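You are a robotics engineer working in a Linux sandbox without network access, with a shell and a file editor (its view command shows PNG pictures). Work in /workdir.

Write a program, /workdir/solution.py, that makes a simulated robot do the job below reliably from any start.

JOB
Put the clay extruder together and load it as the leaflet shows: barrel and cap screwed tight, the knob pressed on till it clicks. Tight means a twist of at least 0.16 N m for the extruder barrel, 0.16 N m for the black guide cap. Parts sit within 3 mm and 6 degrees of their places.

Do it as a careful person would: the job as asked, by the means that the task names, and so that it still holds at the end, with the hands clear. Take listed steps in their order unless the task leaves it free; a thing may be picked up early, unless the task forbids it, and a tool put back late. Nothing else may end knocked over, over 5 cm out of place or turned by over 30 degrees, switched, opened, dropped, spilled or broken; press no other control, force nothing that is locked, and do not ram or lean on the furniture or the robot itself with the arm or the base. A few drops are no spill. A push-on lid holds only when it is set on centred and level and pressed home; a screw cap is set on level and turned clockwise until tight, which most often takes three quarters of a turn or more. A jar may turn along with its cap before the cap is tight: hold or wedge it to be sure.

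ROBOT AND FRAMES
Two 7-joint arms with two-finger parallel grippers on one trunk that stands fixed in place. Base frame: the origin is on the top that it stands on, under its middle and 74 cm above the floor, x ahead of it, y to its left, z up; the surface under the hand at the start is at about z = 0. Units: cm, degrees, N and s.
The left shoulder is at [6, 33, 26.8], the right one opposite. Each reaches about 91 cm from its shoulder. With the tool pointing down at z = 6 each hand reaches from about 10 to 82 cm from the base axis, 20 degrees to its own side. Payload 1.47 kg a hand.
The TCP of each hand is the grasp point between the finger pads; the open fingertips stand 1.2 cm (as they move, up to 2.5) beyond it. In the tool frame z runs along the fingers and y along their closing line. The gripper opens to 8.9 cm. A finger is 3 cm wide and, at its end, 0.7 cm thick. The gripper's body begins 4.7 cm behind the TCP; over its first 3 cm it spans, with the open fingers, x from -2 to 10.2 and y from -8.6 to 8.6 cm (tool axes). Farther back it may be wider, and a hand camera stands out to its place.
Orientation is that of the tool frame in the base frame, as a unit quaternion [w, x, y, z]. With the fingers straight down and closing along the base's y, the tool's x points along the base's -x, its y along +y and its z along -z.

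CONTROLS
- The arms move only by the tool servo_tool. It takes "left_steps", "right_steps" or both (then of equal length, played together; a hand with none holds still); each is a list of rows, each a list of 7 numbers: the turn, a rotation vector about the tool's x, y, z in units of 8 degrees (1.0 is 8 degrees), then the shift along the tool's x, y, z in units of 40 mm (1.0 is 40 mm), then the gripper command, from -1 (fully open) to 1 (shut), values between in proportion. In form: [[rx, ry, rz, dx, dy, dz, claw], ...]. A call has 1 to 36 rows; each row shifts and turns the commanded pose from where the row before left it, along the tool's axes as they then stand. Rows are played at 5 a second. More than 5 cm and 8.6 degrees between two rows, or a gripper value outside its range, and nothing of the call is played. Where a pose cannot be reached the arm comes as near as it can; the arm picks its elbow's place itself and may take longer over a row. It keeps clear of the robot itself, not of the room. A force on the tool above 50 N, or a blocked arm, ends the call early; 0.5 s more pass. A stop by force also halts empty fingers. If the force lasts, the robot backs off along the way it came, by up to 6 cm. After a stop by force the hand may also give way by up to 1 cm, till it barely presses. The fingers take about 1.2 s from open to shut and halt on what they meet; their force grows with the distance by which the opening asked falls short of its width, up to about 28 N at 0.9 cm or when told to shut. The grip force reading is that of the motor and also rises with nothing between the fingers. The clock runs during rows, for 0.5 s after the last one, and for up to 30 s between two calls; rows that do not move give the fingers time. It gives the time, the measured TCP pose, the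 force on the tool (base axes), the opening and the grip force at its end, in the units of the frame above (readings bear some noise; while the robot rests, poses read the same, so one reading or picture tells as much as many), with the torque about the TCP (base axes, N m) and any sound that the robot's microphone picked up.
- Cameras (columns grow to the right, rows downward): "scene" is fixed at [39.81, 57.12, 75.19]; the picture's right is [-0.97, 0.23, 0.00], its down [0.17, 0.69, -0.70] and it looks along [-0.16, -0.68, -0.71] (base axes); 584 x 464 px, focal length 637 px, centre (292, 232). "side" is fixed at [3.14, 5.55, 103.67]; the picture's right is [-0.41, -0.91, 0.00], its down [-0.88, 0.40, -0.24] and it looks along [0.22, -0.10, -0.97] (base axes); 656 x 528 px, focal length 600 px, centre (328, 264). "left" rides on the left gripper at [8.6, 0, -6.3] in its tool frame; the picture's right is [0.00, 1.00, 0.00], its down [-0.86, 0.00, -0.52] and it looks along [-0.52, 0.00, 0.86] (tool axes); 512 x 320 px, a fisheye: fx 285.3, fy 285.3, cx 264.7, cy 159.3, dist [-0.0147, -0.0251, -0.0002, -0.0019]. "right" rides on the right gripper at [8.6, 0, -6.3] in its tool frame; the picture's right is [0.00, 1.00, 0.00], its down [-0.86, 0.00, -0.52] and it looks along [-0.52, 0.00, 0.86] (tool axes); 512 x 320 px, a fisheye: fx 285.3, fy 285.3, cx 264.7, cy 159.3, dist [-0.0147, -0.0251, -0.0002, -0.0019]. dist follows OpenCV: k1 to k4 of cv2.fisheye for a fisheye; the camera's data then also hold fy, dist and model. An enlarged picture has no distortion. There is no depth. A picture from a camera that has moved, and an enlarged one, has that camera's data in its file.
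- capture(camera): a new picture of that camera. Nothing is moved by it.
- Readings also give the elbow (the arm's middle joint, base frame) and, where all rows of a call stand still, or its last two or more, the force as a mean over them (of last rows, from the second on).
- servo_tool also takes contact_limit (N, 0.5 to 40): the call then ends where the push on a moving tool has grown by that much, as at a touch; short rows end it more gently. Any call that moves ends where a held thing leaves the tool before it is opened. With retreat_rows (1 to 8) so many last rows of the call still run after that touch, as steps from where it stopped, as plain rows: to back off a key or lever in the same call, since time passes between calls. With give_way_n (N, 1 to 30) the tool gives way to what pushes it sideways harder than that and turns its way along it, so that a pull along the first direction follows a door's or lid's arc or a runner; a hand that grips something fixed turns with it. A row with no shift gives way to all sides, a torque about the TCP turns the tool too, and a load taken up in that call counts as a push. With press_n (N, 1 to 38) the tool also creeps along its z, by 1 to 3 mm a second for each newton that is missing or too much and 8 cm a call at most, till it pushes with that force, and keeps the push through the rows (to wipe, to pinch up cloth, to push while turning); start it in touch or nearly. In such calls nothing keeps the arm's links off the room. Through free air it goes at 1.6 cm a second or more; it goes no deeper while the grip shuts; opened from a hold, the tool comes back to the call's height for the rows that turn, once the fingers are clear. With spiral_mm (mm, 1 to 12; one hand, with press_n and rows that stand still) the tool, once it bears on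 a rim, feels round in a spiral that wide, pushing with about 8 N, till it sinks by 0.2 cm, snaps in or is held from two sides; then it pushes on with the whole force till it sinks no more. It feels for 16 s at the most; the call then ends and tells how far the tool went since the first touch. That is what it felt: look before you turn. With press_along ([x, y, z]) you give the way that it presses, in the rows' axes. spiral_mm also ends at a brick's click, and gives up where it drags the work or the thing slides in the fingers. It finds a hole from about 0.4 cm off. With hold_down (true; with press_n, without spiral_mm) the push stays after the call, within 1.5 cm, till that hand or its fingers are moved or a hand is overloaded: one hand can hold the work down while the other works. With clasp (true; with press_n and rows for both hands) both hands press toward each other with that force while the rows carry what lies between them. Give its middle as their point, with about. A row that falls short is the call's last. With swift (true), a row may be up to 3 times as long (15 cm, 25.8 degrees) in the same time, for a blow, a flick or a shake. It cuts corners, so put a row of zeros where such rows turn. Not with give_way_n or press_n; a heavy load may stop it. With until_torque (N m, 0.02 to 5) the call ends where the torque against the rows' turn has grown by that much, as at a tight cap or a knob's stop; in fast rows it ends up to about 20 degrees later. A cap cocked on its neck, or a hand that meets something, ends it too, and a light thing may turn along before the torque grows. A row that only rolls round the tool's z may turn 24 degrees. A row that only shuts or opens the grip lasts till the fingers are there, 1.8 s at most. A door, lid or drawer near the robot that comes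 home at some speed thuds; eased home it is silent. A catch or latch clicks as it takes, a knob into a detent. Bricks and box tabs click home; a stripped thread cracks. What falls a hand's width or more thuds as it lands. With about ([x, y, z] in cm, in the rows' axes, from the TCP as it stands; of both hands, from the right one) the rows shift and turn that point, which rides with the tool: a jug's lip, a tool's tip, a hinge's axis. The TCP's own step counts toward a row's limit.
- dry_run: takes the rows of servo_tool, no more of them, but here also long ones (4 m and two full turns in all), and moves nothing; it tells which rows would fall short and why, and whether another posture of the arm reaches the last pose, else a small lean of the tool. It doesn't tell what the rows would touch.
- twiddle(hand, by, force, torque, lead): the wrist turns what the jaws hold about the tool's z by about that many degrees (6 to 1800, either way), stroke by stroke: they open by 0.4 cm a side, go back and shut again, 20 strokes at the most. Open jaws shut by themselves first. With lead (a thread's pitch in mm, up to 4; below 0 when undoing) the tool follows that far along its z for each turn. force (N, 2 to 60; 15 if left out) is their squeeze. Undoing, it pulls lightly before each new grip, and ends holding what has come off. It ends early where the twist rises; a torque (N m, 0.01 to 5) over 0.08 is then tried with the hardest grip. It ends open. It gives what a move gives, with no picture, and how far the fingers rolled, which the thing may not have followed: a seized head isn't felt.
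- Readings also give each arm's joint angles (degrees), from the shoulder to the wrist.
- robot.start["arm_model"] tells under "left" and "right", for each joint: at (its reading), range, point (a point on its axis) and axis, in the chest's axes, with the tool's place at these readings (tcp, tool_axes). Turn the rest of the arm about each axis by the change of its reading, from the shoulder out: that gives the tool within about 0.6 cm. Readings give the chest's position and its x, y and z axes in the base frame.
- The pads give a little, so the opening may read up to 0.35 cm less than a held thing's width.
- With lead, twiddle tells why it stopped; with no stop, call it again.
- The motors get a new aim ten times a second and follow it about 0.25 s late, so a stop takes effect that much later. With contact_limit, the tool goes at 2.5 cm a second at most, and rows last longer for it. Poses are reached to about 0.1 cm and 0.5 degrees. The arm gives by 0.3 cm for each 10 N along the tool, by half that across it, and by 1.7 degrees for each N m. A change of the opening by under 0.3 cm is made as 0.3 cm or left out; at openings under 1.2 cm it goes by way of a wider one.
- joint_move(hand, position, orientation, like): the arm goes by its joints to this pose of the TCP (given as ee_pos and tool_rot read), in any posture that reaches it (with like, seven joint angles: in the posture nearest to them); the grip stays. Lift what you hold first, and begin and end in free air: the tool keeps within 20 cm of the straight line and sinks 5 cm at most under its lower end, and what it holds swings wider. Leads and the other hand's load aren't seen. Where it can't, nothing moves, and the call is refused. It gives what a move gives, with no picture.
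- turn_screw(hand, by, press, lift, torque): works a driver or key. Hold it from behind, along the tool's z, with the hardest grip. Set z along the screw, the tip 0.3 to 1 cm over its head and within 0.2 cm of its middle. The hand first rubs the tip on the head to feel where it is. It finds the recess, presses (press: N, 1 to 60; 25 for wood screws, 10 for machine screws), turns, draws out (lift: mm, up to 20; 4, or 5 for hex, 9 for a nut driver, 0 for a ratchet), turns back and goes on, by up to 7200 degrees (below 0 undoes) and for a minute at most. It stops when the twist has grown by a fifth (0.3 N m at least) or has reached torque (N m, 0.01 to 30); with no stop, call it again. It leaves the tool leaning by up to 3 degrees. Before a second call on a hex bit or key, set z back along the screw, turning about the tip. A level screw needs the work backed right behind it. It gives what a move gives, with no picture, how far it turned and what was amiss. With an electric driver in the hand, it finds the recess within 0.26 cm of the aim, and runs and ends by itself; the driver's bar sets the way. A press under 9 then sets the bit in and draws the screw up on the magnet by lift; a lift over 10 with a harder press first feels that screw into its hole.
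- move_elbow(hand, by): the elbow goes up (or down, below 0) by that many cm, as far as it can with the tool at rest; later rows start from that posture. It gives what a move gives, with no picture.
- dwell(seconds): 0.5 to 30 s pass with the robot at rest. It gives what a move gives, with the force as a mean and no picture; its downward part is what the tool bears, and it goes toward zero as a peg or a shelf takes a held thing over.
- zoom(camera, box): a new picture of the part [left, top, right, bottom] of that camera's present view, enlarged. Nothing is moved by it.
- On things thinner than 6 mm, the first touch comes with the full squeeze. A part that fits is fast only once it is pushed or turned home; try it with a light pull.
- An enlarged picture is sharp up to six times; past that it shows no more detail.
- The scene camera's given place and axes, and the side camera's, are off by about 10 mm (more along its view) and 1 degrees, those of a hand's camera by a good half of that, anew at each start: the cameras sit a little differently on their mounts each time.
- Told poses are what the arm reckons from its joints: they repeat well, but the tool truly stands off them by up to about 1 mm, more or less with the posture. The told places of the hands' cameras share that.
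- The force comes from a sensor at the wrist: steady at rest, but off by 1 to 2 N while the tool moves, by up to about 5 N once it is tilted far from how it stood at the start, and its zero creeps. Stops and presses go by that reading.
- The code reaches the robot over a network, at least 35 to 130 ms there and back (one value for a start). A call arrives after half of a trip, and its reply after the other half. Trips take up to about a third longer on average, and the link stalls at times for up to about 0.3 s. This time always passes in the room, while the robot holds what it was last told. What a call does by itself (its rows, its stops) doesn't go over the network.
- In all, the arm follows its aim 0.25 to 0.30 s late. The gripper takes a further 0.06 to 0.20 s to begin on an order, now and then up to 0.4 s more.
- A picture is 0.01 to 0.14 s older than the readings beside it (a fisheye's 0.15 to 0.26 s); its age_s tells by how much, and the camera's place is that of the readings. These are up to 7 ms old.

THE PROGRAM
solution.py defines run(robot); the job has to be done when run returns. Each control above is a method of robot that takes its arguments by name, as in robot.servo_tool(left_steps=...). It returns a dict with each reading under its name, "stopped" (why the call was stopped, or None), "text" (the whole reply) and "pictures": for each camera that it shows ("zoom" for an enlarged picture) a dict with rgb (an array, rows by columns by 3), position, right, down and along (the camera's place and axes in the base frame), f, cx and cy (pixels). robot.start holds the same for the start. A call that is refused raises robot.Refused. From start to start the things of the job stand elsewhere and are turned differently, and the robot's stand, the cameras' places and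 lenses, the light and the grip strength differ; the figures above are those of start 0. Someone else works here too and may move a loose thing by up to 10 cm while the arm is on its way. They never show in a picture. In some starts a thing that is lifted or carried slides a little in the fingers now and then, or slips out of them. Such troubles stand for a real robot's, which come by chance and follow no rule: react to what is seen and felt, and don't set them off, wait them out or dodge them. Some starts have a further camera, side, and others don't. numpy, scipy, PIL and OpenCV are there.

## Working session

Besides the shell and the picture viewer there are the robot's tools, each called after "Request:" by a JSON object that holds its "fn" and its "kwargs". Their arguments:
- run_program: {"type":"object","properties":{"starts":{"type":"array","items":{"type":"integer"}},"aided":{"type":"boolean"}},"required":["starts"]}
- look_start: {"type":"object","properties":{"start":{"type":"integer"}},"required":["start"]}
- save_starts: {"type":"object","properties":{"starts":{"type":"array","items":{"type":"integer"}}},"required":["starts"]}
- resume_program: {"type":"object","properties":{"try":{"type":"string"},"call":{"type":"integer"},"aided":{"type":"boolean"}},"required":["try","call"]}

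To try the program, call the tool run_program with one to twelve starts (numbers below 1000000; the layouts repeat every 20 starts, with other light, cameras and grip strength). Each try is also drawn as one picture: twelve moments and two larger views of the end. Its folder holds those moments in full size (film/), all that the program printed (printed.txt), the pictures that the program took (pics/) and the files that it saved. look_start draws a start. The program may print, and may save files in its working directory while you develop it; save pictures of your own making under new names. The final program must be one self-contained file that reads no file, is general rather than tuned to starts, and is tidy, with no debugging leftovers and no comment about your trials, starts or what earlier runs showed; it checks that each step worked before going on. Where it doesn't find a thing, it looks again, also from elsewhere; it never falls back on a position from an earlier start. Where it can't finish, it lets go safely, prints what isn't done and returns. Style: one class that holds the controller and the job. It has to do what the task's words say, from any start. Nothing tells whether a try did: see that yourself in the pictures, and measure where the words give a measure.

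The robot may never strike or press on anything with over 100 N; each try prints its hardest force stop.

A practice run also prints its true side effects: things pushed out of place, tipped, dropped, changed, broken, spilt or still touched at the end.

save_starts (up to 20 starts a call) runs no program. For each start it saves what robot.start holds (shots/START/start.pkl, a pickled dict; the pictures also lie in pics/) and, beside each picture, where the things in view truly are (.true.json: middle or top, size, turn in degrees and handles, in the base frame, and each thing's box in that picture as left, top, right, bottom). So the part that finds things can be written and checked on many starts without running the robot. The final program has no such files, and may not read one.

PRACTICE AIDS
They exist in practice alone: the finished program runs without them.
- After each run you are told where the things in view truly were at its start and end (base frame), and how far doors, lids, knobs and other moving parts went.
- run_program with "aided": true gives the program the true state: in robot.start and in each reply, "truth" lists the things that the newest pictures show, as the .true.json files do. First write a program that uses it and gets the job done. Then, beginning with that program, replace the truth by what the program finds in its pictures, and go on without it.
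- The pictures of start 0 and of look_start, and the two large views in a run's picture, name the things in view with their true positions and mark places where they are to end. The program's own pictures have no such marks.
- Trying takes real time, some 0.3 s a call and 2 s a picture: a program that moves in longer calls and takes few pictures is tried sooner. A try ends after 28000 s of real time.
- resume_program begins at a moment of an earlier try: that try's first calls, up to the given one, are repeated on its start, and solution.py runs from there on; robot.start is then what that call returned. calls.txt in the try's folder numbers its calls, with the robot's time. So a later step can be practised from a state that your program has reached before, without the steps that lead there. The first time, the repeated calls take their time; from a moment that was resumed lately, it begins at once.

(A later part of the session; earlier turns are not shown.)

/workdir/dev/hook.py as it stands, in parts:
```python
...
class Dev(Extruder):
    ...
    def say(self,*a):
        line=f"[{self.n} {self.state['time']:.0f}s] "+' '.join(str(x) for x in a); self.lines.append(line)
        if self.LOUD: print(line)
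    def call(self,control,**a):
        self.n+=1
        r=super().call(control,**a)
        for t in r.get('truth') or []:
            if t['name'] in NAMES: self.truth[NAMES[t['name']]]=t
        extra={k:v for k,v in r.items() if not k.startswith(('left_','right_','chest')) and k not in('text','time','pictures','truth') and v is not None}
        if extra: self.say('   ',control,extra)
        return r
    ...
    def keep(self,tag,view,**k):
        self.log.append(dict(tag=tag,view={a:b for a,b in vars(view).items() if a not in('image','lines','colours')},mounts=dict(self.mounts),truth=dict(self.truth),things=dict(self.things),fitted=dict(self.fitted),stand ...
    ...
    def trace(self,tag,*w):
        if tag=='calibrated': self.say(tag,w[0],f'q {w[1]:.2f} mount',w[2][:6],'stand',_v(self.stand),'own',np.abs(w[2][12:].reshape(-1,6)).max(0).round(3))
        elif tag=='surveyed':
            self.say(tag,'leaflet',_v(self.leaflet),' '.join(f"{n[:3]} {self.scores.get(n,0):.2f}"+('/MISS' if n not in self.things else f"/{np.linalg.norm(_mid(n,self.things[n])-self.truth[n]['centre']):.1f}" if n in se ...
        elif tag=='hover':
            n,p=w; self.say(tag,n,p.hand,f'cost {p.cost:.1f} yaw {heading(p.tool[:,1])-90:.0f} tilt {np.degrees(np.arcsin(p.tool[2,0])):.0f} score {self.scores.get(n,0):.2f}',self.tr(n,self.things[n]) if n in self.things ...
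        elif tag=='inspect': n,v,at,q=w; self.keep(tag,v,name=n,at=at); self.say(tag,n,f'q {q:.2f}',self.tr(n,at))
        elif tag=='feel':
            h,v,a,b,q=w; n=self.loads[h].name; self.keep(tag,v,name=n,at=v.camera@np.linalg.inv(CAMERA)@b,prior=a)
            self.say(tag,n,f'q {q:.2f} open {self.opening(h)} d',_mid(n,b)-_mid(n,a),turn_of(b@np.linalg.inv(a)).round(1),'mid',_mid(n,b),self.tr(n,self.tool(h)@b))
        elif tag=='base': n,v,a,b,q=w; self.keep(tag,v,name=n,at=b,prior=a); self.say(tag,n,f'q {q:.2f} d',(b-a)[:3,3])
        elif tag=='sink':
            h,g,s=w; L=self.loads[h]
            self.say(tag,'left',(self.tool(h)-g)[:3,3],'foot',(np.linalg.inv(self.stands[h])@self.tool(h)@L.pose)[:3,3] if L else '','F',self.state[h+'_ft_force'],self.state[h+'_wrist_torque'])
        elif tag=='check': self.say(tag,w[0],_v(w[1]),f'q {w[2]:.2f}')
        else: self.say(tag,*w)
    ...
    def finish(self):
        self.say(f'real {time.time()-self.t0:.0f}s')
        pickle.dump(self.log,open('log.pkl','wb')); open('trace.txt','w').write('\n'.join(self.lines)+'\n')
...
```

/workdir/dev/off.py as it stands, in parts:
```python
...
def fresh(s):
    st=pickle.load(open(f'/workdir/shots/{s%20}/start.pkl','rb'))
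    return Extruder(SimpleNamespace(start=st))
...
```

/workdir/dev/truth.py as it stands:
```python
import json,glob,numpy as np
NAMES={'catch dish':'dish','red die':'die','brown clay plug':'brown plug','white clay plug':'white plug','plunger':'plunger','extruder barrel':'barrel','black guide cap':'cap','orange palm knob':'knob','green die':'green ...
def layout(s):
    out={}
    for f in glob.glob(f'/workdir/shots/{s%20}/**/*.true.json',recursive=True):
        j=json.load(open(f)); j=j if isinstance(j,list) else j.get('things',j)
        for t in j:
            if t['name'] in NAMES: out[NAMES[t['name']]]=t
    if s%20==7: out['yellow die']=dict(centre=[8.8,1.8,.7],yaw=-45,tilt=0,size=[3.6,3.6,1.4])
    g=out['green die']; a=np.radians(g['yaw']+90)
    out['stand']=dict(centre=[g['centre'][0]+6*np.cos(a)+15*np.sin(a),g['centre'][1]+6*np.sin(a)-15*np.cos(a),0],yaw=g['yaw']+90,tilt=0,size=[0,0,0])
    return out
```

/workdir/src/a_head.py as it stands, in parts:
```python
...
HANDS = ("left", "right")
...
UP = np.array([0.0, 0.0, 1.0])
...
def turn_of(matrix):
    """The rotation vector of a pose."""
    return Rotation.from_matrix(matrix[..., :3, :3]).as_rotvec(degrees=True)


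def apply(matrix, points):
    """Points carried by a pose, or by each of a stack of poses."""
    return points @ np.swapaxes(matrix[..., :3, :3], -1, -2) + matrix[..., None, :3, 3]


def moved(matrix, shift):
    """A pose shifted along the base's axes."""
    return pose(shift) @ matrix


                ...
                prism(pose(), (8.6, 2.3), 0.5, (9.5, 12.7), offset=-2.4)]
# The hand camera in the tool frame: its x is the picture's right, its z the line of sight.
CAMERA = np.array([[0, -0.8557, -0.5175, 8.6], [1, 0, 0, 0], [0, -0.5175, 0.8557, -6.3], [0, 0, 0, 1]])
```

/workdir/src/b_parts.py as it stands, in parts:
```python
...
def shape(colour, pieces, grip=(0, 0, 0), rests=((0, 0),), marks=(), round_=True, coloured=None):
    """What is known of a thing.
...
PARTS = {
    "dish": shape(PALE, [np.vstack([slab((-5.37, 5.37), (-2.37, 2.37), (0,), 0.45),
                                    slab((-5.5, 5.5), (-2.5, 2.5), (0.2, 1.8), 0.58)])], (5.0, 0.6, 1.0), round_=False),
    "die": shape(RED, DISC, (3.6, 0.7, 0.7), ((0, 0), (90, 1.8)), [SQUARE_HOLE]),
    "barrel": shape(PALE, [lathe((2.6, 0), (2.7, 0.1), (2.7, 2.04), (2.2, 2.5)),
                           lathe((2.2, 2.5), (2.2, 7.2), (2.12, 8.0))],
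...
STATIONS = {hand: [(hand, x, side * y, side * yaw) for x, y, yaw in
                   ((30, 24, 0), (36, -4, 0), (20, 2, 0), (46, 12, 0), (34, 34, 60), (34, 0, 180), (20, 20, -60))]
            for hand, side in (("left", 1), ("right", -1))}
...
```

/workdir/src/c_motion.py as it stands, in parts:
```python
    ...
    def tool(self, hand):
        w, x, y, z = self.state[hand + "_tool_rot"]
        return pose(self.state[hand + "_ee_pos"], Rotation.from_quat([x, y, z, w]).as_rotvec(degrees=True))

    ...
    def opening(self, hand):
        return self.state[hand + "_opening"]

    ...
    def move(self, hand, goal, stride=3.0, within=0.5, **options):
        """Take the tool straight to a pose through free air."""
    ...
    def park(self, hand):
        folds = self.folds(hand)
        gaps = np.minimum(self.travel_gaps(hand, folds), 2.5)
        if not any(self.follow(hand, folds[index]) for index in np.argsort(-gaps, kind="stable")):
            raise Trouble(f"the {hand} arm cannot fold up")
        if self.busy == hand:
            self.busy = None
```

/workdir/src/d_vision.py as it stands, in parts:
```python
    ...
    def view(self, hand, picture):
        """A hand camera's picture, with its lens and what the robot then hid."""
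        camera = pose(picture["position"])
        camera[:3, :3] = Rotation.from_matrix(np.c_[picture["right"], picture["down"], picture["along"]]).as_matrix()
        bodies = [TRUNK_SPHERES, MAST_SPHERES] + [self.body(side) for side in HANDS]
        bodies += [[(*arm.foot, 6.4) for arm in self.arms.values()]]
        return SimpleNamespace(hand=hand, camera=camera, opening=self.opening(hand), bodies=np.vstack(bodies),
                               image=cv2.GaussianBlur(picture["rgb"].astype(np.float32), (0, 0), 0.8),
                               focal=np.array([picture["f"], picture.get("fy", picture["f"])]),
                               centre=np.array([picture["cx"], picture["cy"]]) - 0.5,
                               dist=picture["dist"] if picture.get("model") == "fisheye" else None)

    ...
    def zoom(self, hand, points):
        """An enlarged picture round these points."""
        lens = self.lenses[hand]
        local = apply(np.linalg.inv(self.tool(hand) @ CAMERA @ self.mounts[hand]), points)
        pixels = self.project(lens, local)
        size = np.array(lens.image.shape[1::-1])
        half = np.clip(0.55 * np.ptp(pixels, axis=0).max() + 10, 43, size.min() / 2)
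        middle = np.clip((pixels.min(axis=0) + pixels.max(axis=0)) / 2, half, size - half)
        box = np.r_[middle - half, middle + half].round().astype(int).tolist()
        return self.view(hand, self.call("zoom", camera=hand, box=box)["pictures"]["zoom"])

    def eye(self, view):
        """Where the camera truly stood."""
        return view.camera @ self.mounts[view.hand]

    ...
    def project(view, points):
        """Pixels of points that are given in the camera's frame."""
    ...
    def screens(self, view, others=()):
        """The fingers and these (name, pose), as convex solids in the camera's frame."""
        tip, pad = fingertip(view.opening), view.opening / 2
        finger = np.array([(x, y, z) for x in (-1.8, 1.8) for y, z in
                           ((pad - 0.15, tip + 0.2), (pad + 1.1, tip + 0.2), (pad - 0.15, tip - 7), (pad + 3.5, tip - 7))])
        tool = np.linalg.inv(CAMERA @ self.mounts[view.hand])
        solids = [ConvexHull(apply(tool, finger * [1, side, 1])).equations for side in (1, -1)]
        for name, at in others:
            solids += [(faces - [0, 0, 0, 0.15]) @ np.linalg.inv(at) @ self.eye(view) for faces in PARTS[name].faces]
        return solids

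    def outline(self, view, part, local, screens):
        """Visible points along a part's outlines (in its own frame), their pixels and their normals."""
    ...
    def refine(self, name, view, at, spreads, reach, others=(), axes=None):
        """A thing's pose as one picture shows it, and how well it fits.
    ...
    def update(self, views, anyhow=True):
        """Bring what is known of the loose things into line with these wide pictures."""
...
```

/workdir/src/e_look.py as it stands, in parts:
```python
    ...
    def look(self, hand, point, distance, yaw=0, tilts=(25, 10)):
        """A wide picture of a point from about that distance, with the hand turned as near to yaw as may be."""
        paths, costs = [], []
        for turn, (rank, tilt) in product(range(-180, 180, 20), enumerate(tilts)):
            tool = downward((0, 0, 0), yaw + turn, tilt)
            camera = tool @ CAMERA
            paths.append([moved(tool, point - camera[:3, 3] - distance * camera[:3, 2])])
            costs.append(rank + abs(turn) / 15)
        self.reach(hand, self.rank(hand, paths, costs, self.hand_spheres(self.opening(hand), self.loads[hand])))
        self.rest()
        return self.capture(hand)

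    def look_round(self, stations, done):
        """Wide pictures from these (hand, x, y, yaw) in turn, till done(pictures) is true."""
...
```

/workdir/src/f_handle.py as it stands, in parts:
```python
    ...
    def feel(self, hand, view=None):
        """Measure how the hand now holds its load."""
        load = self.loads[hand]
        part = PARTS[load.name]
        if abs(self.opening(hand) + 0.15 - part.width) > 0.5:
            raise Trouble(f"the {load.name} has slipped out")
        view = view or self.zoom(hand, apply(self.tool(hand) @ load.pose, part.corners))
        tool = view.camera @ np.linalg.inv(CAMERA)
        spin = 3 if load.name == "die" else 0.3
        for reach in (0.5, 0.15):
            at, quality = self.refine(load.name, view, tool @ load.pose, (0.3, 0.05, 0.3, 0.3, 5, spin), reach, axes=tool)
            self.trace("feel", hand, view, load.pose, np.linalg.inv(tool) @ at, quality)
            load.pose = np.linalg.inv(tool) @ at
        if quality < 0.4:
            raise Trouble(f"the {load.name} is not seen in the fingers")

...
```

Request:
{"fn": "run_program", "kwargs": {"starts": [24], "aided": true}}

```text
start 24: the program ran to its end; ended at 205 s after 122 calls; force stops 0; side effects: none; picture: runs/012_start24/film.png
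truly, at the start (base frame, cm): catch dish middle [48.3, 29.0, 0.9], turned 101.0 degrees; red die middle [16.1, 10.4, 0.7], turned -37.0 degrees; brown clay plug middle [44.2, 2.0, 1.2], turned -145.0 degrees; white clay plug middle [43.4, -24.3, 1.2], turned -82.0 degrees; plunger middle [43.3, -5.4, 3.4], turned 16.0 degrees; extruder barrel middle [34.8, 16.4, 2.5], turned -118.0 degrees; black guide cap middle [22.9, -23.6, 0.8], turned 52.0 degrees; orange palm knob middle [44.4, -17.8, 1.1], turned 94.0 degrees; clay extruder leaflet middle [58.1, -6.7, 13.3], turned -90.0 degrees; green die middle [26.5, 16.0, 0.7], turned -90.0 degrees; yellow die middle [27.5, 30.0, 0.7], turned -90.0 degrees
truly, at the end (base frame, cm): catch dish middle [30.3, 0.9, 1.7], turned -90.0 degrees; red die middle [32.5, 0.9, 7.0], turned -90.0 degrees; brown clay plug middle [44.2, 2.0, 1.2], turned -145.0 degrees; white clay plug middle [43.4, -24.3, 1.2], turned -82.0 degrees; plunger middle [43.3, -5.4, 3.4], turned 16.0 degrees; extruder barrel middle [34.8, 16.4, 2.5], turned -118.0 degrees; black guide cap middle [22.9, -23.6, 0.8], turned 52.0 degrees; orange palm knob middle [44.4, -17.8, 1.1], turned 94.0 degrees; green die middle [26.5, 16.0, 0.7], turned -90.0 degrees; yellow die middle [27.5, 30.0, 0.7], turned -90.0 degrees; clay extruder leaflet middle [58.1, -6.7, 13.3], turned -90.0 degrees
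              ~~~~~~~~~~^^^^^^^^^^
  File "solution.py", line 1170, in fetch
    hand = self.take(name)
  File "solution.py", line 1104, in take
    plan = self.approach(name)
  File "solution.py", line 1063, in approach
    plans = self.choose_grip(name)
  File "solution.py", line 1055, in choose_grip
    raise Trouble(f"no grip reaches the {name}")
<run_path>.Trouble: no grip reaches the barrel
```

```bash
cd /workdir && grep -v "taken\|joints allow" runs/012_start24/trace.txt | cut -c1-260 | head -70
```

```text
[14 18s]     zoom {'4.24 times; it has an f, cx and cy of its own': ''}
[18 22s]     zoom {'2.18 times; it has an f, cx and cy of its own': ''}
[22 28s]     zoom {'2.17 times; it has an f, cx and cy of its own': ''}
[26 32s]     zoom {'2.53 times; it has an f, cx and cy of its own': ''}
[30 38s]     zoom {'1.84 times; it has an f, cx and cy of its own': ''}
[30 38s] calibrated left q 0.46 mount [-0.43  0.07 -1.14  0.36  0.45 -0.02] stand [32.49  0.74 -0.01] [0.  0.  0.4] own [0.01 0.01 0.01 0.   0.   0.  ]
[39 49s]     zoom {'4.28 times; it has an f, cx and cy of its own': ''}
[43 57s]     zoom {'2.20 times; it has an f, cx and cy of its own': ''}
[47 64s]     zoom {'2.18 times; it has an f, cx and cy of its own': ''}
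[51 68s]     zoom {'2.40 times; it has an f, cx and cy of its own': ''}
[55 73s]     zoom {'1.85 times; it has an f, cx and cy of its own': ''}
[55 73s] calibrated right q 0.46 mount [ 0.05  0.05 -0.41  0.25  0.16 -0.16] stand [32.6   1.01 -0.02] [0.  0.  0.3] own [0.02 0.01 0.   0.   0.   0.  ]
[58 78s] surveyed leaflet [49. -7.  0.] [0. 0. 0.] dis 0.79/0.4 die 0.83/0.1 bar 0.79/0.1 bro 0.89/0.2 whi 0.92/0.3 plu 0.84/0.3 cap 0.95/0.4 kno 0.89/0.3 gre 0.89/0.1 yel 0.88/0.3
[65 110s] hover dish left cost 3.9 yaw -169 tilt -0 score 0.85 err [-0.57 -0.14 -0.  ] true z 0.9 tilt 0 yaw 101.0 vs 12
[67 114s]     zoom {'2.42 times; it has an f, cx and cy of its own': ''}
[67 114s] inspect dish q 0.48 err [ 0.02  0.02 -0.  ] true z 0.9 tilt 0 yaw 101.0 vs -168
[72 122s]     zoom {'2.41 times; it has an f, cx and cy of its own': ''}
[72 122s] feel dish q 0.62 open 4.99 d [-0.17 -0.03  0.17] [-0.  -0.3  0. ] mid [-3.79 -0.03  2.19] err [-0.15 -0.1  -0.18] true z 11.9 tilt 0 yaw 101.0 vs -168
[72 122s] feel dish q 0.81 open 4.99 d [-0.01 -0.   -0.01] [-0.  -0.2  0. ] mid [-3.79 -0.03  2.18] err [-0.16 -0.1  -0.17] true z 11.9 tilt 0 yaw 101.0 vs -168
[76 128s]     zoom {'2.43 times; it has an f, cx and cy of its own': ''}
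[76 128s] feel dish q 0.67 open 4.99 d [ 0.02 -0.    0.  ] [-0.  -0.3  0. ] mid [-3.77 -0.03  2.18] err [ 0.12 -0.13 -0.19] true z 10.4 tilt 1 yaw -90.0 vs 0
[76 128s] feel dish q 0.66 open 4.99 d [-0. -0. -0.] [-0.  -0.1  0. ] mid [-3.77 -0.03  2.18] err [ 0.12 -0.14 -0.19] true z 10.4 tilt 1 yaw -90.0 vs 0
[76 128s] base stand q 0.00 d [ 0.  0. -0.]
[86 146s] sink left [-0.02  0.18  0.28] foot [-1.98  0.18  0.82] F [-0.1, 0.1, -0.6] [-0.04, -0.01, -0.02]
[89 150s]     zoom {'3.13 times; it has an f, cx and cy of its own': ''}
[89 150s] inspect dish q 0.57 err [-0.08 -0.25  0.06] true z 1.7 tilt 0 yaw -90.0 vs 1
[89 150s] check dish [-2.28 -0.07  0.87] [0.1 0.4 0.3] q 0.57
[99 167s] hover die right cost 2.4 yaw 0 tilt -0 score 0.81 err [-0.02 -0.05  0.  ] true z 0.7 tilt 0 yaw -37.0 vs -0
[102 170s] hover die right cost 0.1 yaw 0 tilt -0 score 0.78 err [ 0.05 -0.05  0.  ] true z 0.7 tilt 0 yaw -37.0 vs -0
[104 176s]     zoom {'4.69 times; it has an f, cx and cy of its own': ''}
[104 176s] inspect die q 0.57 err [0.17 0.04 0.01] true z 0.7 tilt 0 yaw -37.0 vs 53
[109 183s]     zoom {'4.13 times; it has an f, cx and cy of its own': ''}
[109 183s] feel die q 0.97 open 3.56 d [ 0.27  0.06 -0.36] [ 0.1  0.  -0.5] mid [0.29 0.06 2.07] err [-0.07  0.01  0.37] true z 11.6 tilt 0 yaw -37.0 vs 53
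[109 183s] feel die q 0.84 open 3.56 d [ 0.  0. -0.] [ 0.  -0.  -0.1] mid [0.29 0.06 2.07] err [-0.07  0.01  0.37] true z 11.6 tilt 0 yaw -37.0 vs 53
[112 187s]     zoom {'2.21 times; it has an f, cx and cy of its own': ''}
[112 187s] feel die q 0.90 open 3.56 d [-0.    0.    0.01] [ 0.   0.2 -0. ] mid [0.29 0.06 2.08] err [0.03 0.15 0.31] true z 12.3 tilt 0 yaw -90.0 vs 1
[112 187s] feel die q 0.91 open 3.56 d [-0.  0.  0.] [ 0.  -0.1 -0. ] mid [0.29 0.06 2.08] err [0.03 0.15 0.31] true z 12.3 tilt 0 yaw -90.0 vs 1
[112 187s] base stand q 0.31 d [0.01 0.03 0.  ]
[116 196s] sink left [-0.08  0.03  0.53] foot [-0.09  0.03  6.68] F [-0.2, 0.4, 0.3] [0.06, -0.04, -0.01]
[119 199s]     zoom {'5.70 times; it has an f, cx and cy of its own': ''}
[119 199s] inspect die q 0.80 err [0.08 0.13 0.21] true z 7.0 tilt 0 yaw -90.0 vs 0
[119 199s] check die [-0.03  0.02  6.53] [0.1 0.5 0. ] q 0.80
[122 205s] hover barrel right cost 5.2 yaw -146 tilt -25 score 0.76 err [0.15 0.07 0.  ] true z 2.5 tilt 95 yaw -118.0 vs 63
[122 205s] Traceback (most recent call last):
  File "solution.py", line 1307, in run
    try: e.assemble(); e.snapshot('end')
         ~~~~~~~~~~^^
  File "solution.py", line 1244, in assemble
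    self.fit_barrel(self.fetch("barrel"))
                    ~~~~~~~~~~^^^^^^^^^^
  File "solution.py", line 1170, in fetch
    hand = self.take(name)
  File "solution.py", line 1104, in take
    plan = self.approach(name)
  File "solution.py", line 1063, in approach
    plans = self.choose_grip(name)
  File "solution.py", line 1055, in choose_grip
    raise Trouble(f"no grip reaches the {name}")
<run_path>.Trouble: no grip reaches the barrel

[122 205s] real 118s
```

View /workdir/runs/012_start24/film.png

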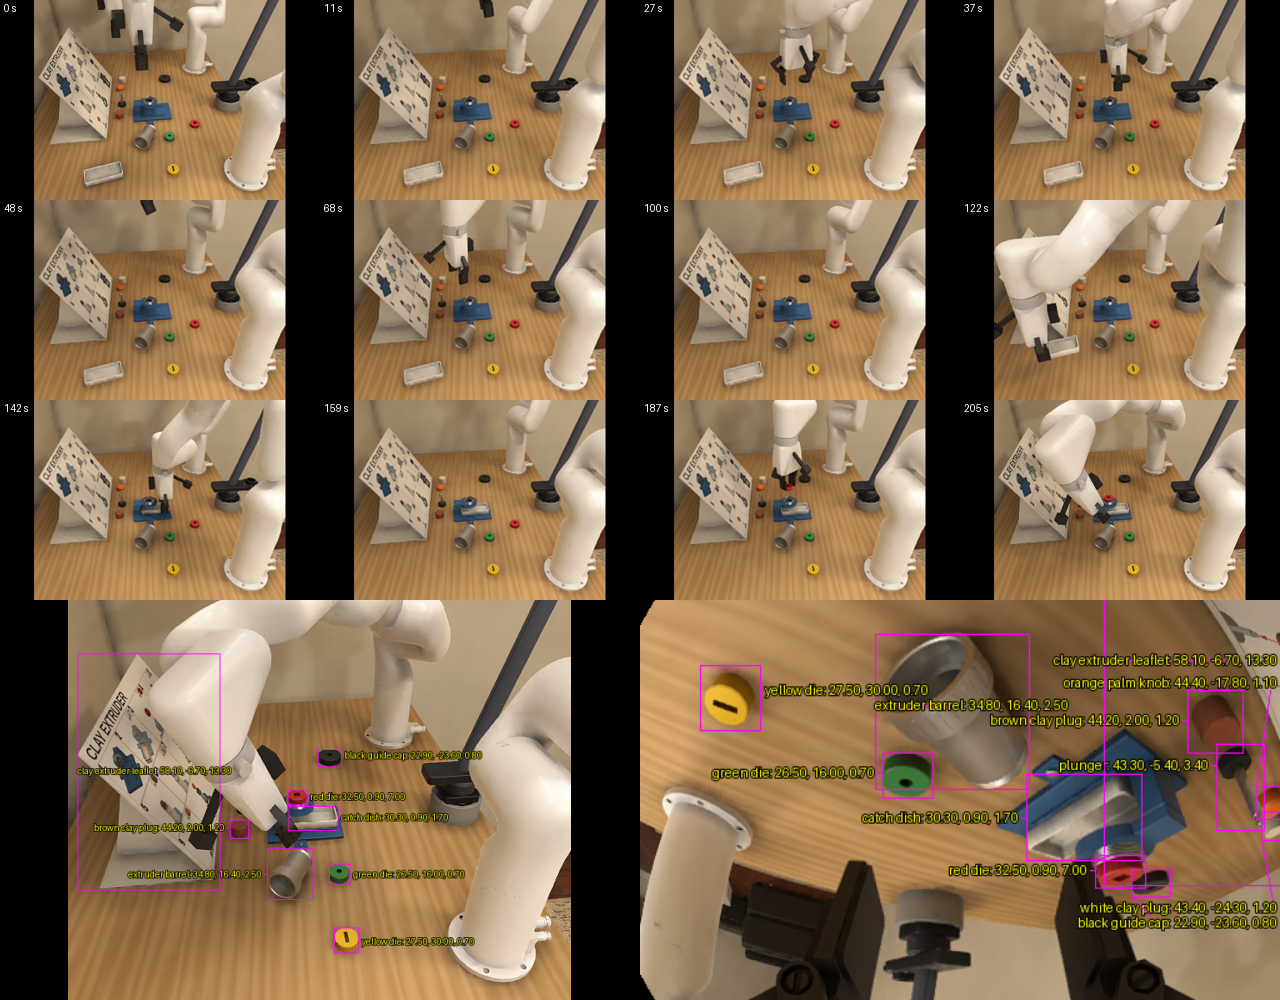

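```bash
cd /workdir && ls runs/012_start24/pics | grep zoom | grep png | tr '\n' ' '; cat runs/012_start24/pics/$(ls runs/012_start24/pics | grep zoom | grep json | head -1) | head -c 700; cat tmp/grid.py
cat >> dev/off.py <<'E'
import json
from PIL import Image
def load_view(e,png,hand,opening=8.88):
    j=json.load(open(png[:-4]+'.json')); j['rgb']=np.array(Image.open(png).convert('RGB'))
    v=e.view(hand,j); v.opening=opening; v.rgb=j['rgb']; return v
def log_view(l):
    v=SimpleNamespace(**l['view']); v.image=cv2.GaussianBlur(v.rgb.astype(np.float32),(0,0),0.8); return v
def draw(e,v,items,k=1,screens=True):
    im=cv2.resize(v.rgb[...,::-1].copy(),None,fx=k,fy=k,interpolation=cv2.INTER_CUBIC)
    for n,at,col in items:
        _,px,_=e.outline(v,PARTS[n],np.linalg.inv(e.eye(v))@at,e.screens(v) if screens else [])
        for p in px: cv2.circle(im,tuple(np.round(((p+.5)*k-.5)*16).astype(int)),12,col,-1,cv2.LINE_AA,4)
    return im
def tile(ims,cols,out):
    h=max(i.shape[0] for i in ims); w=max(i.shape[1] for i in ims); rows=-(-len(ims)//cols)
    g=np.zeros((h*rows,w*cols,3),np.uint8)
    for k,i in enumerate(ims): g[k//cols*h:k//cols*h+i.shape[0],k%cols*w:k%cols*w+i.shape[1]]=i
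    cv2.imwrite(out,g)
E
cat > tmp/t3.py <<'E'
import sys; sys.path.insert(0,'dev')
from off import *
e=fresh(24); L=pickle.load(open('runs/012_start24/log.pkl','rb')); e.mounts=L[-1]['mounts']; st=L[-1]['stand']
Z=sorted(glob.glob('runs/012_start24/pics/*zoom*.png'))
ims=[draw(e,load_view(e,p,'right'),[('stand',st,(0,255,0))]) for p in Z[5:10]]
l=[l for l in L if l['tag']=='feel'][-1]; v=log_view(l); ims.append(draw(e,v,[('stand',st,(0,255,0)),('die',l['at'],(255,255,0))]))
tile(ims,3,'tmp/g.png')
E
python3 tmp/t3.py
```

```text
017_zoom.png 022_zoom.png 027_zoom.png 032_zoom.png 037_zoom.png 048_zoom.png 053_zoom.png 058_zoom.png 063_zoom.png 068_zoom.png 083_zoom.png 089_zoom.png 093_zoom.png 109_zoom.png 126_zoom.png 132_zoom.png 136_zoom.png 144_zoom.png {"position": [26.42, 0.58, 50.74], "right": [0.0059, 1.0, 0.0023], "down": [0.9942, -0.0061, 0.1078], "along": [0.1078, 0.0017, -0.9942], "f": 1211.0, "cx": 258.9, "cy": 259.5, "age_s": 0.191}import cv2,numpy as np,sys
out=sys.argv[1]; cols=int(sys.argv[2]); fs=sys.argv[3:]
ims=[]
for f in fs:
    im=cv2.imread(f)
    cv2.putText(im,f.split('/')[-1][:-4],(3,14),0,0.5,(255,0,255),1)
    ims.append(im)
H=max(i.shape[0] for i in ims);W=max(i.shape[1] for i in ims)
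ims=[cv2.copyMakeBorder(i,0,H-i.shape[0],0,W-i.shape[1],0) for i in ims]
while len(ims)%cols: ims.append(np.zeros_like(ims[0]))
g=np.vstack([np.hstack(ims[r:r+cols]) for r in range(0,len(ims),cols)])
if g.shape[1]>2000:
    s=2000/g.shape[1]; g=cv2.resize(g,None,fx=s,fy=s,interpolation=cv2.INTER_AREA)
cv2.imwrite(out,g)
```

View /workdir/tmp/g.png

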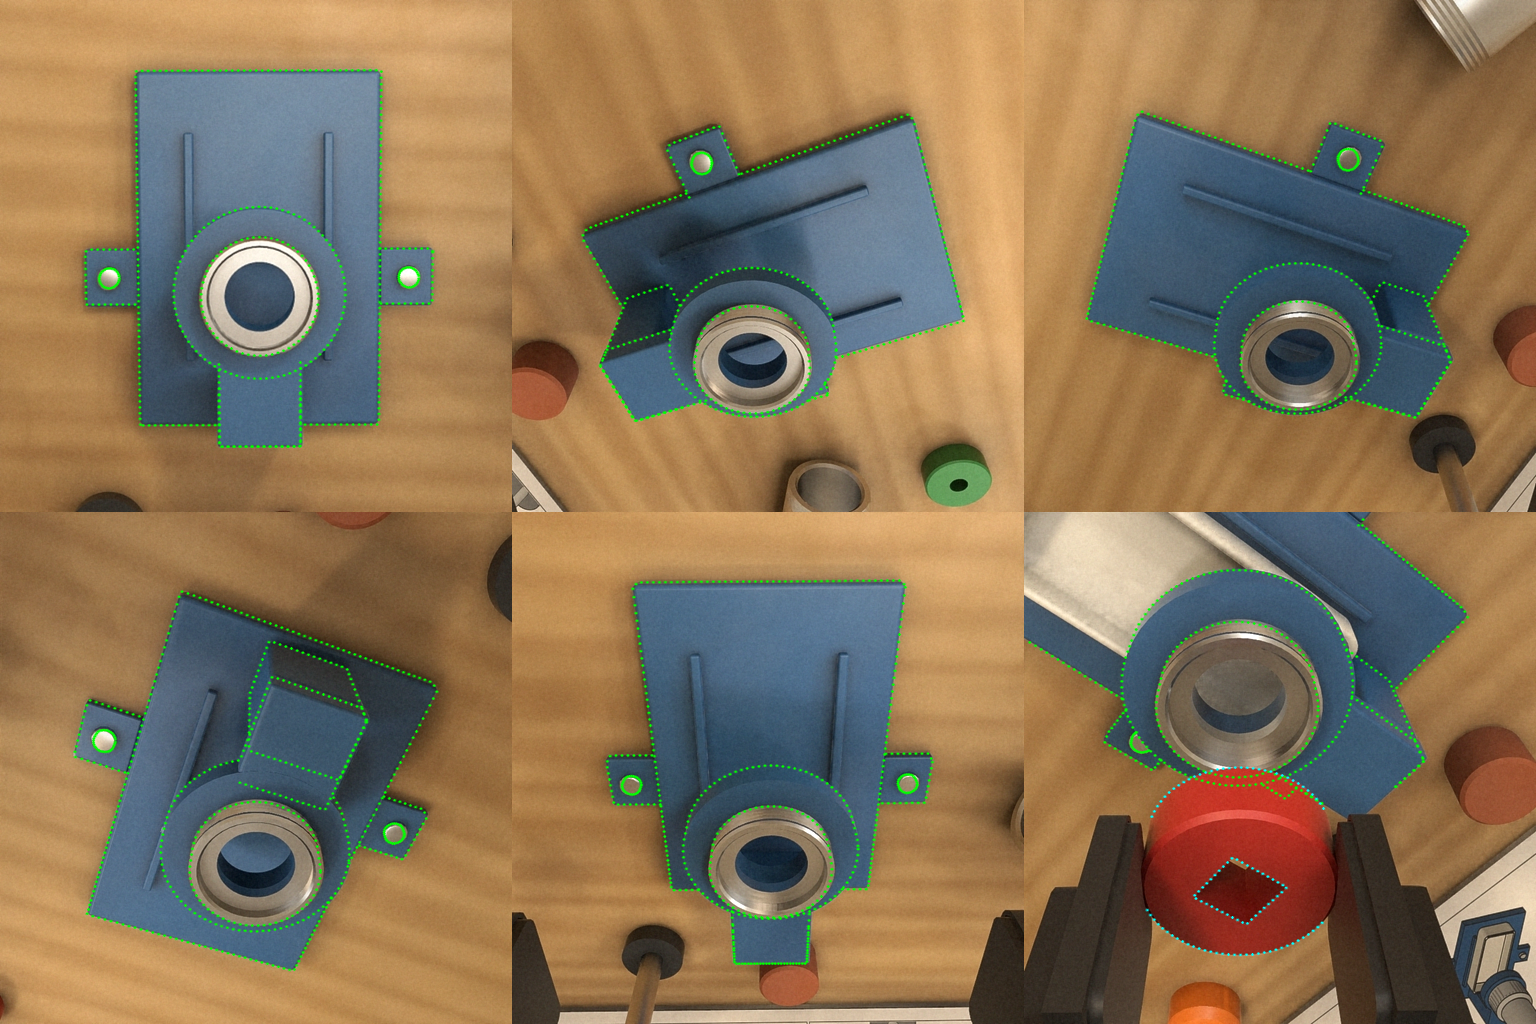

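```bash
cd /workdir && cat > tmp/t3.py <<'E'
import sys; sys.path.insert(0,'dev')
from off import *
e=fresh(24); L=pickle.load(open('runs/012_start24/log.pkl','rb')); e.mounts=L[-1]['mounts']; st=L[-1]['stand']
Z=sorted(glob.glob('runs/012_start24/pics/*zoom*.png'))
for i,p in enumerate(Z[:10]+Z[15:16]):
    h='left' if i<5 else 'right'
    v=load_view(e,p,h)
    at=st
    for r in (0.4,0.15,0.1): at,q=e.refine('stand',v,at,(2,2,2,2,2,2),r,axes=e.eye(v))
    c=lambda a:apply(np.linalg.inv(e.eye(v))@a,np.array([[0,0,3.]]))[0]
    print(h,f'q {q:.2f} dist {c(st)[2]:.1f}',c(at)-c(st),turn_of(at@np.linalg.inv(st)))
print(L[-1]['truth']['die'],L[-1]['truth']['dish'])
for l in L:
    if l['tag'] in('inspect','feel'):
        v=log_view(l); n=l['name']; at=l['at']
        a2=at
        for r in (0.3,0.1): a2,q=e.refine(n,v,a2,(2,2,2,.3,.3,.3),r,axes=e.eye(v))
        m=lambda a:apply(a,UP[None]*PARTS[n].height/2)[0]
        print(l['tag'],n,v.hand,f'{q:.2f}',m(at),m(a2),l['truth'][n]['centre'],(v.camera@np.linalg.inv(CAMERA))[:3,3])
E
python3 tmp/t3.py
```

```text
left q 0.59 dist 49.3 [-0.29 -0.11 -0.07] [-0.   -0.01 -0.18]
left q 0.57 dist 27.6 [ 0.06 -0.21 -0.12] [0.72 0.45 0.09]
left q 0.55 dist 27.2 [-0.19  0.17  0.02] [-1.14 -0.33  0.15]
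left q 0.43 dist 26.7 [0.1  0.17 0.07] [-0.94 -0.05  0.11]
left q 0.52 dist 22.8 [-0.23 -0.11 -0.02] [-0.65 -0.07  0.13]
right q 0.60 dist 48.4 [-0.    0.01  0.08] [-0.07  0.31  0.06]
right q 0.47 dist 26.5 [-0.01 -0.04 -0.17] [-0.43 -0.26  0.04]
right q 0.57 dist 26.3 [ 0.04  0.04 -0.07] [-1.04  0.36  0.02]
right q 0.45 dist 25.7 [-0.02 -0.01 -0.04] [-0.15 -0.06  0.06]
right q 0.52 dist 21.7 [-0.02  0.03  0.05] [0.25 0.21 0.01]
right q 0.29 dist 27.8 [-0.04  0.18  0.59] [-0.11  0.2  -1.65]
{'name': 'red die', 'centre': [32.5, 0.9, 7.0], 'size': [3.6, 3.6, 1.4], 'yaw': -90.0, 'tilt': 0, 'foot_top_z': [6.3, 7.7]} {'name': 'catch dish', 'centre': [30.3, 0.9, 1.7], 'size': [5.0, 11.0, 1.8], 'yaw': -90.0, 'tilt': 0, 'foot_top_z': [0.8, 2.6]}
inspect dish left 0.87 [48.32 29.02  0.9 ] [48.38 29.07  1.03] [48.3, 29.0, 0.9] [51.22 29.54  5.11]
feel dish left 0.82 [48.15 28.96 11.78] [48.32 29.09 12.05] [48.3, 29.1, 11.9] [51.87 29.7  13.96]
feel dish left 0.84 [48.14 28.97 11.79] [48.3  29.08 12.04] [48.3, 29.1, 11.9] [51.87 29.7  13.96]
feel dish left 0.84 [23.08  0.59 10.23] [22.9   0.5  10.49] [23.0, 0.8, 10.4] [19.33  0.6  12.45]
feel dish left 0.84 [23.08  0.58 10.23] [22.91  0.5  10.48] [23.0, 0.8, 10.4] [19.33  0.6  12.45]
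inspect dish left 0.59 [30.22  0.65  1.76] [30.2   0.66  1.79] [30.3, 0.9, 1.7] [26.78  0.86 14.11]
inspect die right 0.75 [16.27 10.44  0.71] [16.11 10.43  0.88] [16.1, 10.4, 0.7] [16.29 10.34  4.62]
feel die right 0.85 [16.15 10.4  11.78] [16.15 10.4  11.78] [16.1, 10.4, 11.6] [16.45 10.34 13.85]
feel die right 0.81 [16.15 10.4  11.78] [16.15 10.4  11.78] [16.1, 10.4, 11.6] [16.45 10.34 13.85]
feel die right 0.91 [32.66  1.05 12.44] [32.66  1.05 12.44] [32.5, 0.9, 12.3] [32.79  0.78 14.51]
feel die right 0.88 [32.66  1.05 12.44] [32.66  1.05 12.44] [32.5, 0.9, 12.3] [32.79  0.78 14.51]
inspect die right 0.65 [32.58  1.03  7.21] [32.57  1.03  7.21] [32.5, 0.9, 7.0] [32.76  0.73 15.24]
```

```bash
cd /workdir && for f in 108_right 109_zoom 126_zoom 132_zoom 136_zoom 144_zoom 027_zoom 026_left; do echo $f $(cat runs/012_start24/pics/$f.json 2>/dev/null); done; ls runs/012_start24/pics | grep png | tail -12 | tr '\n' ' '; grep -n zoom runs/012_start24/calls.txt | tail -5
```

```text
108_right
109_zoom {"position": [18.37, 0.78, 20.67], "right": [-0.0065, 1.0, 0.0037], "down": [0.8709, 0.0038, 0.4915], "along": [0.4915, 0.0065, -0.8709], "f": 892.4, "cx": 258.3, "cy": 220.3, "age_s": 0.168}
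126_zoom {"position": [7.71, 10.38, 10.94], "right": [0.002, 1.0, -0.0028], "down": [0.857, -0.0003, 0.5154], "along": [0.5154, -0.0035, -0.857], "f": 1337.5, "cx": 269.6, "cy": 63.6, "age_s": 0.215}
132_zoom {"position": [7.86, 10.37, 20.17], "right": [0.002, 1.0, -0.0019], "down": [0.8568, -0.0007, 0.5156], "along": [0.5156, -0.0026, -0.8568], "f": 1178.2, "cx": 268.2, "cy": -19.6, "age_s": 0.213}
136_zoom {"position": [27.58, 7.65, 20.79], "right": [0.7972, 0.6038, 0.0007], "down": [0.5155, -0.6813, 0.5197], "along": [0.3143, -0.414, -0.8544], "f": 630.0, "cx": 217.5, "cy": 204.4, "age_s": 0.23}
144_zoom {"position": [27.57, 7.6, 21.53], "right": [0.7978, 0.603, -0.0009], "down": [0.516, -0.6818, 0.5185], "along": [0.312, -0.4141, -0.8551], "f": 1627.3, "cx": 253.9, "cy": 304.7, "age_s": 0.209}
027_zoom {"position": [26.99, 13.31, 25.26], "right": [0.9405, 0.3398, -0.002], "down": [0.2912, -0.803, 0.52], "along": [0.1751, -0.4896, -0.8542], "f": 620.0, "cx": 249.4, "cy": 307.7, "age_s": 0.183}
026_left {"position": [26.99, 13.31, 25.26], "right": [0.9405, 0.3399, -0.002], "down": [0.2913, -0.803, 0.52], "along": [0.1751, -0.4896, -0.8542], "f": 285.3, "cx": 264.7, "cy": 159.3, "fy": 285.3, "dist": [-0.0147, -0.0251, -0.0002, -0.0019], "model": "fisheye", "age_s": 0.184}
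080_left.png 083_zoom.png 089_zoom.png 093_zoom.png 109_zoom.png 121_right.png 124_right.png 126_zoom.png 132_zoom.png 136_zoom.png 144_zoom.png 147_right.png 89:89 149.7 s zoom
104:104 175.5 s zoom
109:109 183.4 s zoom
112:112 186.8 s zoom
119:119 199.1 s zoom
```

```bash
cd /workdir && python3 - <<'E'
import re
def sub(p,*pairs):
    s=open(p).read()
    for a,b in pairs:
        assert a in s,(p,a)
        s=s.replace(a,b)
    open(p,'w').write(s)
open('dev/ed.py','w').write('''def sub(p,*pairs):
    p='/workdir/'+p; s=open(p).read()
    for a,b in pairs:
        assert s.count(a)==1,(p,s.count(a),a)
        s=s.replace(a,b)
    open(p,'w').write(s)
def cut(p,a,b,new):
    p='/workdir/'+p; s=open(p).read()
    i=s.index(a); j=s.index(b,i) if b else len(s)
    open(p,'w').write(s[:i]+new+s[j:])
''')
sub('src/a_head.py',('''# The hand camera in the tool frame: its x is the picture's right, its z the line of sight.
CAMERA = np.array([[0, -0.8557, -0.5175, 8.6], [1, 0, 0, 0], [0, -0.5175, 0.8557, -6.3], [0, 0, 0, 1]])
''','')) if 'CAMERA' in open('src/a_head.py').read() else sub('src/b_parts.py',('''# The hand camera in the tool frame: its x is the picture's right, its z the line of sight.
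CAMERA = np.array([[0, -0.8557, -0.5175, 8.6], [1, 0, 0, 0], [0, -0.5175, 0.8557, -6.3], [0, 0, 0, 1]])
''',''))
sub('src/d_vision.py',("SimpleNamespace(hand=hand, camera=camera, opening=self.opening(hand), bodies=np.vstack(bodies),","SimpleNamespace(hand=hand, tool=self.tool(hand), camera=camera, opening=self.opening(hand),\n                               bodies=np.vstack(bodies),"),
("        local = apply(np.linalg.inv(self.tool(hand) @ CAMERA @ self.mounts[hand]), points)\n        pixels = self.project(lens, local)\n","        pixels = self.project(lens, apply(np.linalg.inv(self.tool(hand) @ self.camera(hand)), points))\n"),
("tool = np.linalg.inv(CAMERA @ self.mounts[view.hand])","tool = np.linalg.inv(self.camera(view.hand))"),
('''    def eye(self, view):''','''    def camera(self, hand):
        """A hand's camera in its tool frame: its x is the picture's right, its z the line of sight."""
        return np.linalg.inv(self.lenses[hand].tool) @ self.eye(self.lenses[hand])

    def eye(self, view):'''))
sub('src/e_look.py',("camera = tool @ CAMERA","camera = tool @ self.camera(hand)"))
sub('src/f_handle.py',("tool = view.camera @ np.linalg.inv(CAMERA)","tool = view.tool"))
sub('dev/hook.py',("v.camera@np.linalg.inv(CAMERA)@b","v.tool@b"),("if k not in('text','time','pictures','truth') and v is not None}" if 0 else "and v is not None}","and v is not None and not any(w in k for w in('taken','joints allow','times; it'))}"))
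E
grep -n CAMERA src/*.py dev/hook.py
cat dev/hook.py > dev/probe.py; cat >> dev/probe.py <<'E'
def run(robot):
    e=Dev(robot)
    try:
        for hand in HANDS: e.move(hand, moved(e.tool(hand), UP * max(34 - e.tool(hand)[2, 3], 0)))
        e.park("right")
        views=e.look_round(STATIONS["left"] + STATIONS["right"], e.find_fixtures); e.update(views,False)
        mid=apply(e.stand,np.array([[-1.0,0,3]]))[0]
        for hand in HANDS:
            for d,yaw,tilts,off in [(48,0,(25,10),(0,0)),(26,70,(0,15),(0,0)),(26,-70,(0,15),(0,0)),(26,-160,(0,15),(0,0)),(21,0,(0,15),(0,0)),(22,0,(0,),(0,12)),(22,0,(0,),(0,-12)),(22,0,(0,),(5,0)),(17,40,(0,),(0,0)),(17,-40,(0,),(0,0))]:
                try: w=e.look(hand,mid+[*off,0],d,yaw,tilts)
                except Trouble as t: e.say(t); continue
                e.keep('wide',w); e.keep('cal',e.zoom(hand,apply(e.stand,PARTS['stand'].corners)))
            for n in ('die','green die','cap','yellow die'):
                try: w=e.look(hand,e.things[n][:3,3],16,0,(0,))
                except Trouble as t: e.say(t); continue
                e.keep('part',e.zoom(hand,apply(e.things[n],PARTS[n].corners*1.3)),name=n)
    except Exception: e.say(traceback.format_exc()[-1500:]); print(e.lines[-1][-400:])
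    finally: e.finish()
E
./build.sh dev/probe.py
```

```text
(no output)
```

Request:
{"fn": "run_program", "kwargs": {"starts": [24,21], "aided": true}}

```text
start 24: the program ran to its end; ended at 126 s after 123 calls; force stops 0; side effects: none; picture: runs/013_start24/film.png
truly, at the start (base frame, cm): catch dish middle [48.3, 29.0, 0.9], turned 101.0 degrees; red die middle [16.1, 10.4, 0.7], turned -37.0 degrees; brown clay plug middle [44.2, 2.0, 1.2], turned -145.0 degrees; white clay plug middle [43.4, -24.3, 1.2], turned -82.0 degrees; plunger middle [43.3, -5.4, 3.4], turned 16.0 degrees; extruder barrel middle [34.8, 16.4, 2.5], turned -118.0 degrees; black guide cap middle [22.9, -23.6, 0.8], turned 52.0 degrees; orange palm knob middle [44.4, -17.8, 1.1], turned 94.0 degrees; clay extruder leaflet middle [58.1, -6.7, 13.3], turned -90.0 degrees; green die middle [26.5, 16.0, 0.7], turned -90.0 degrees; yellow die middle [27.5, 30.0, 0.7], turned -90.0 degrees
truly, at the end (base frame, cm): catch dish middle [48.3, 29.0, 0.9], turned 101.0 degrees; red die middle [16.1, 10.4, 0.7], turned -37.0 degrees; brown clay plug middle [44.2, 2.0, 1.2], turned -145.0 degrees; white clay plug middle [43.4, -24.3, 1.2], turned -82.0 degrees; plunger middle [43.3, -5.4, 3.4], turned 16.0 degrees; extruder barrel middle [34.8, 16.4, 2.5], turned -118.0 degrees; black guide cap middle [22.9, -23.6, 0.8], turned 52.0 degrees; orange palm knob middle [44.4, -17.8, 1.1], turned 94.0 degrees; yellow die middle [27.5, 30.0, 0.7], turned -90.0 degrees; green die middle [26.5, 16.0, 0.7], turned -90.0 degrees

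start 21: the program ran to its end; ended at 130 s after 130 calls; force stops 0; side effects: none; picture: runs/013_start21/film.png
truly, at the start (base frame, cm): catch dish middle [44.2, 23.4, 0.9], turned -174.0 degrees; red die middle [27.3, 0.3, 0.7], turned 161.0 degrees; brown clay plug middle [15.6, 4.3, 1.2], turned -47.0 degrees; white clay plug middle [23.2, -29.0, 1.2], turned -95.0 degrees; plunger middle [26.7, -19.3, 3.4], turned 105.0 degrees; extruder barrel middle [43.2, 2.9, 2.5], turned -91.0 degrees; black guide cap middle [41.3, -31.8, 0.8], turned 56.0 degrees; orange palm knob middle [42.0, -16.8, 1.1], turned -157.0 degrees; green die middle [26.5, 6.0, 0.7], turned -90.0 degrees; clay extruder leaflet middle [63.2, -13.5, 13.3], turned -94.0 degrees; yellow die middle [27.5, 20.0, 0.7], turned -90.0 degrees
truly, at the end (base frame, cm): catch dish middle [44.2, 23.4, 0.9], turned -174.0 degrees; red die middle [27.3, 0.3, 0.7], turned 161.0 degrees; brown clay plug middle [15.6, 4.3, 1.2], turned -47.0 degrees; white clay plug middle [23.2, -29.0, 1.2], turned -95.0 degrees; plunger middle [26.7, -19.3, 3.4], turned 105.0 degrees; extruder barrel middle [43.2, 2.9, 2.5], turned -91.0 degrees; black guide cap middle [41.3, -31.8, 0.8], turned 56.0 degrees; orange palm knob middle [42.0, -16.8, 1.1], turned -157.0 degrees; yellow die middle [27.5, 20.0, 0.7], turned -90.0 degrees; green die middle [26.5, 6.0, 0.7], turned -90.0 degrees
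```

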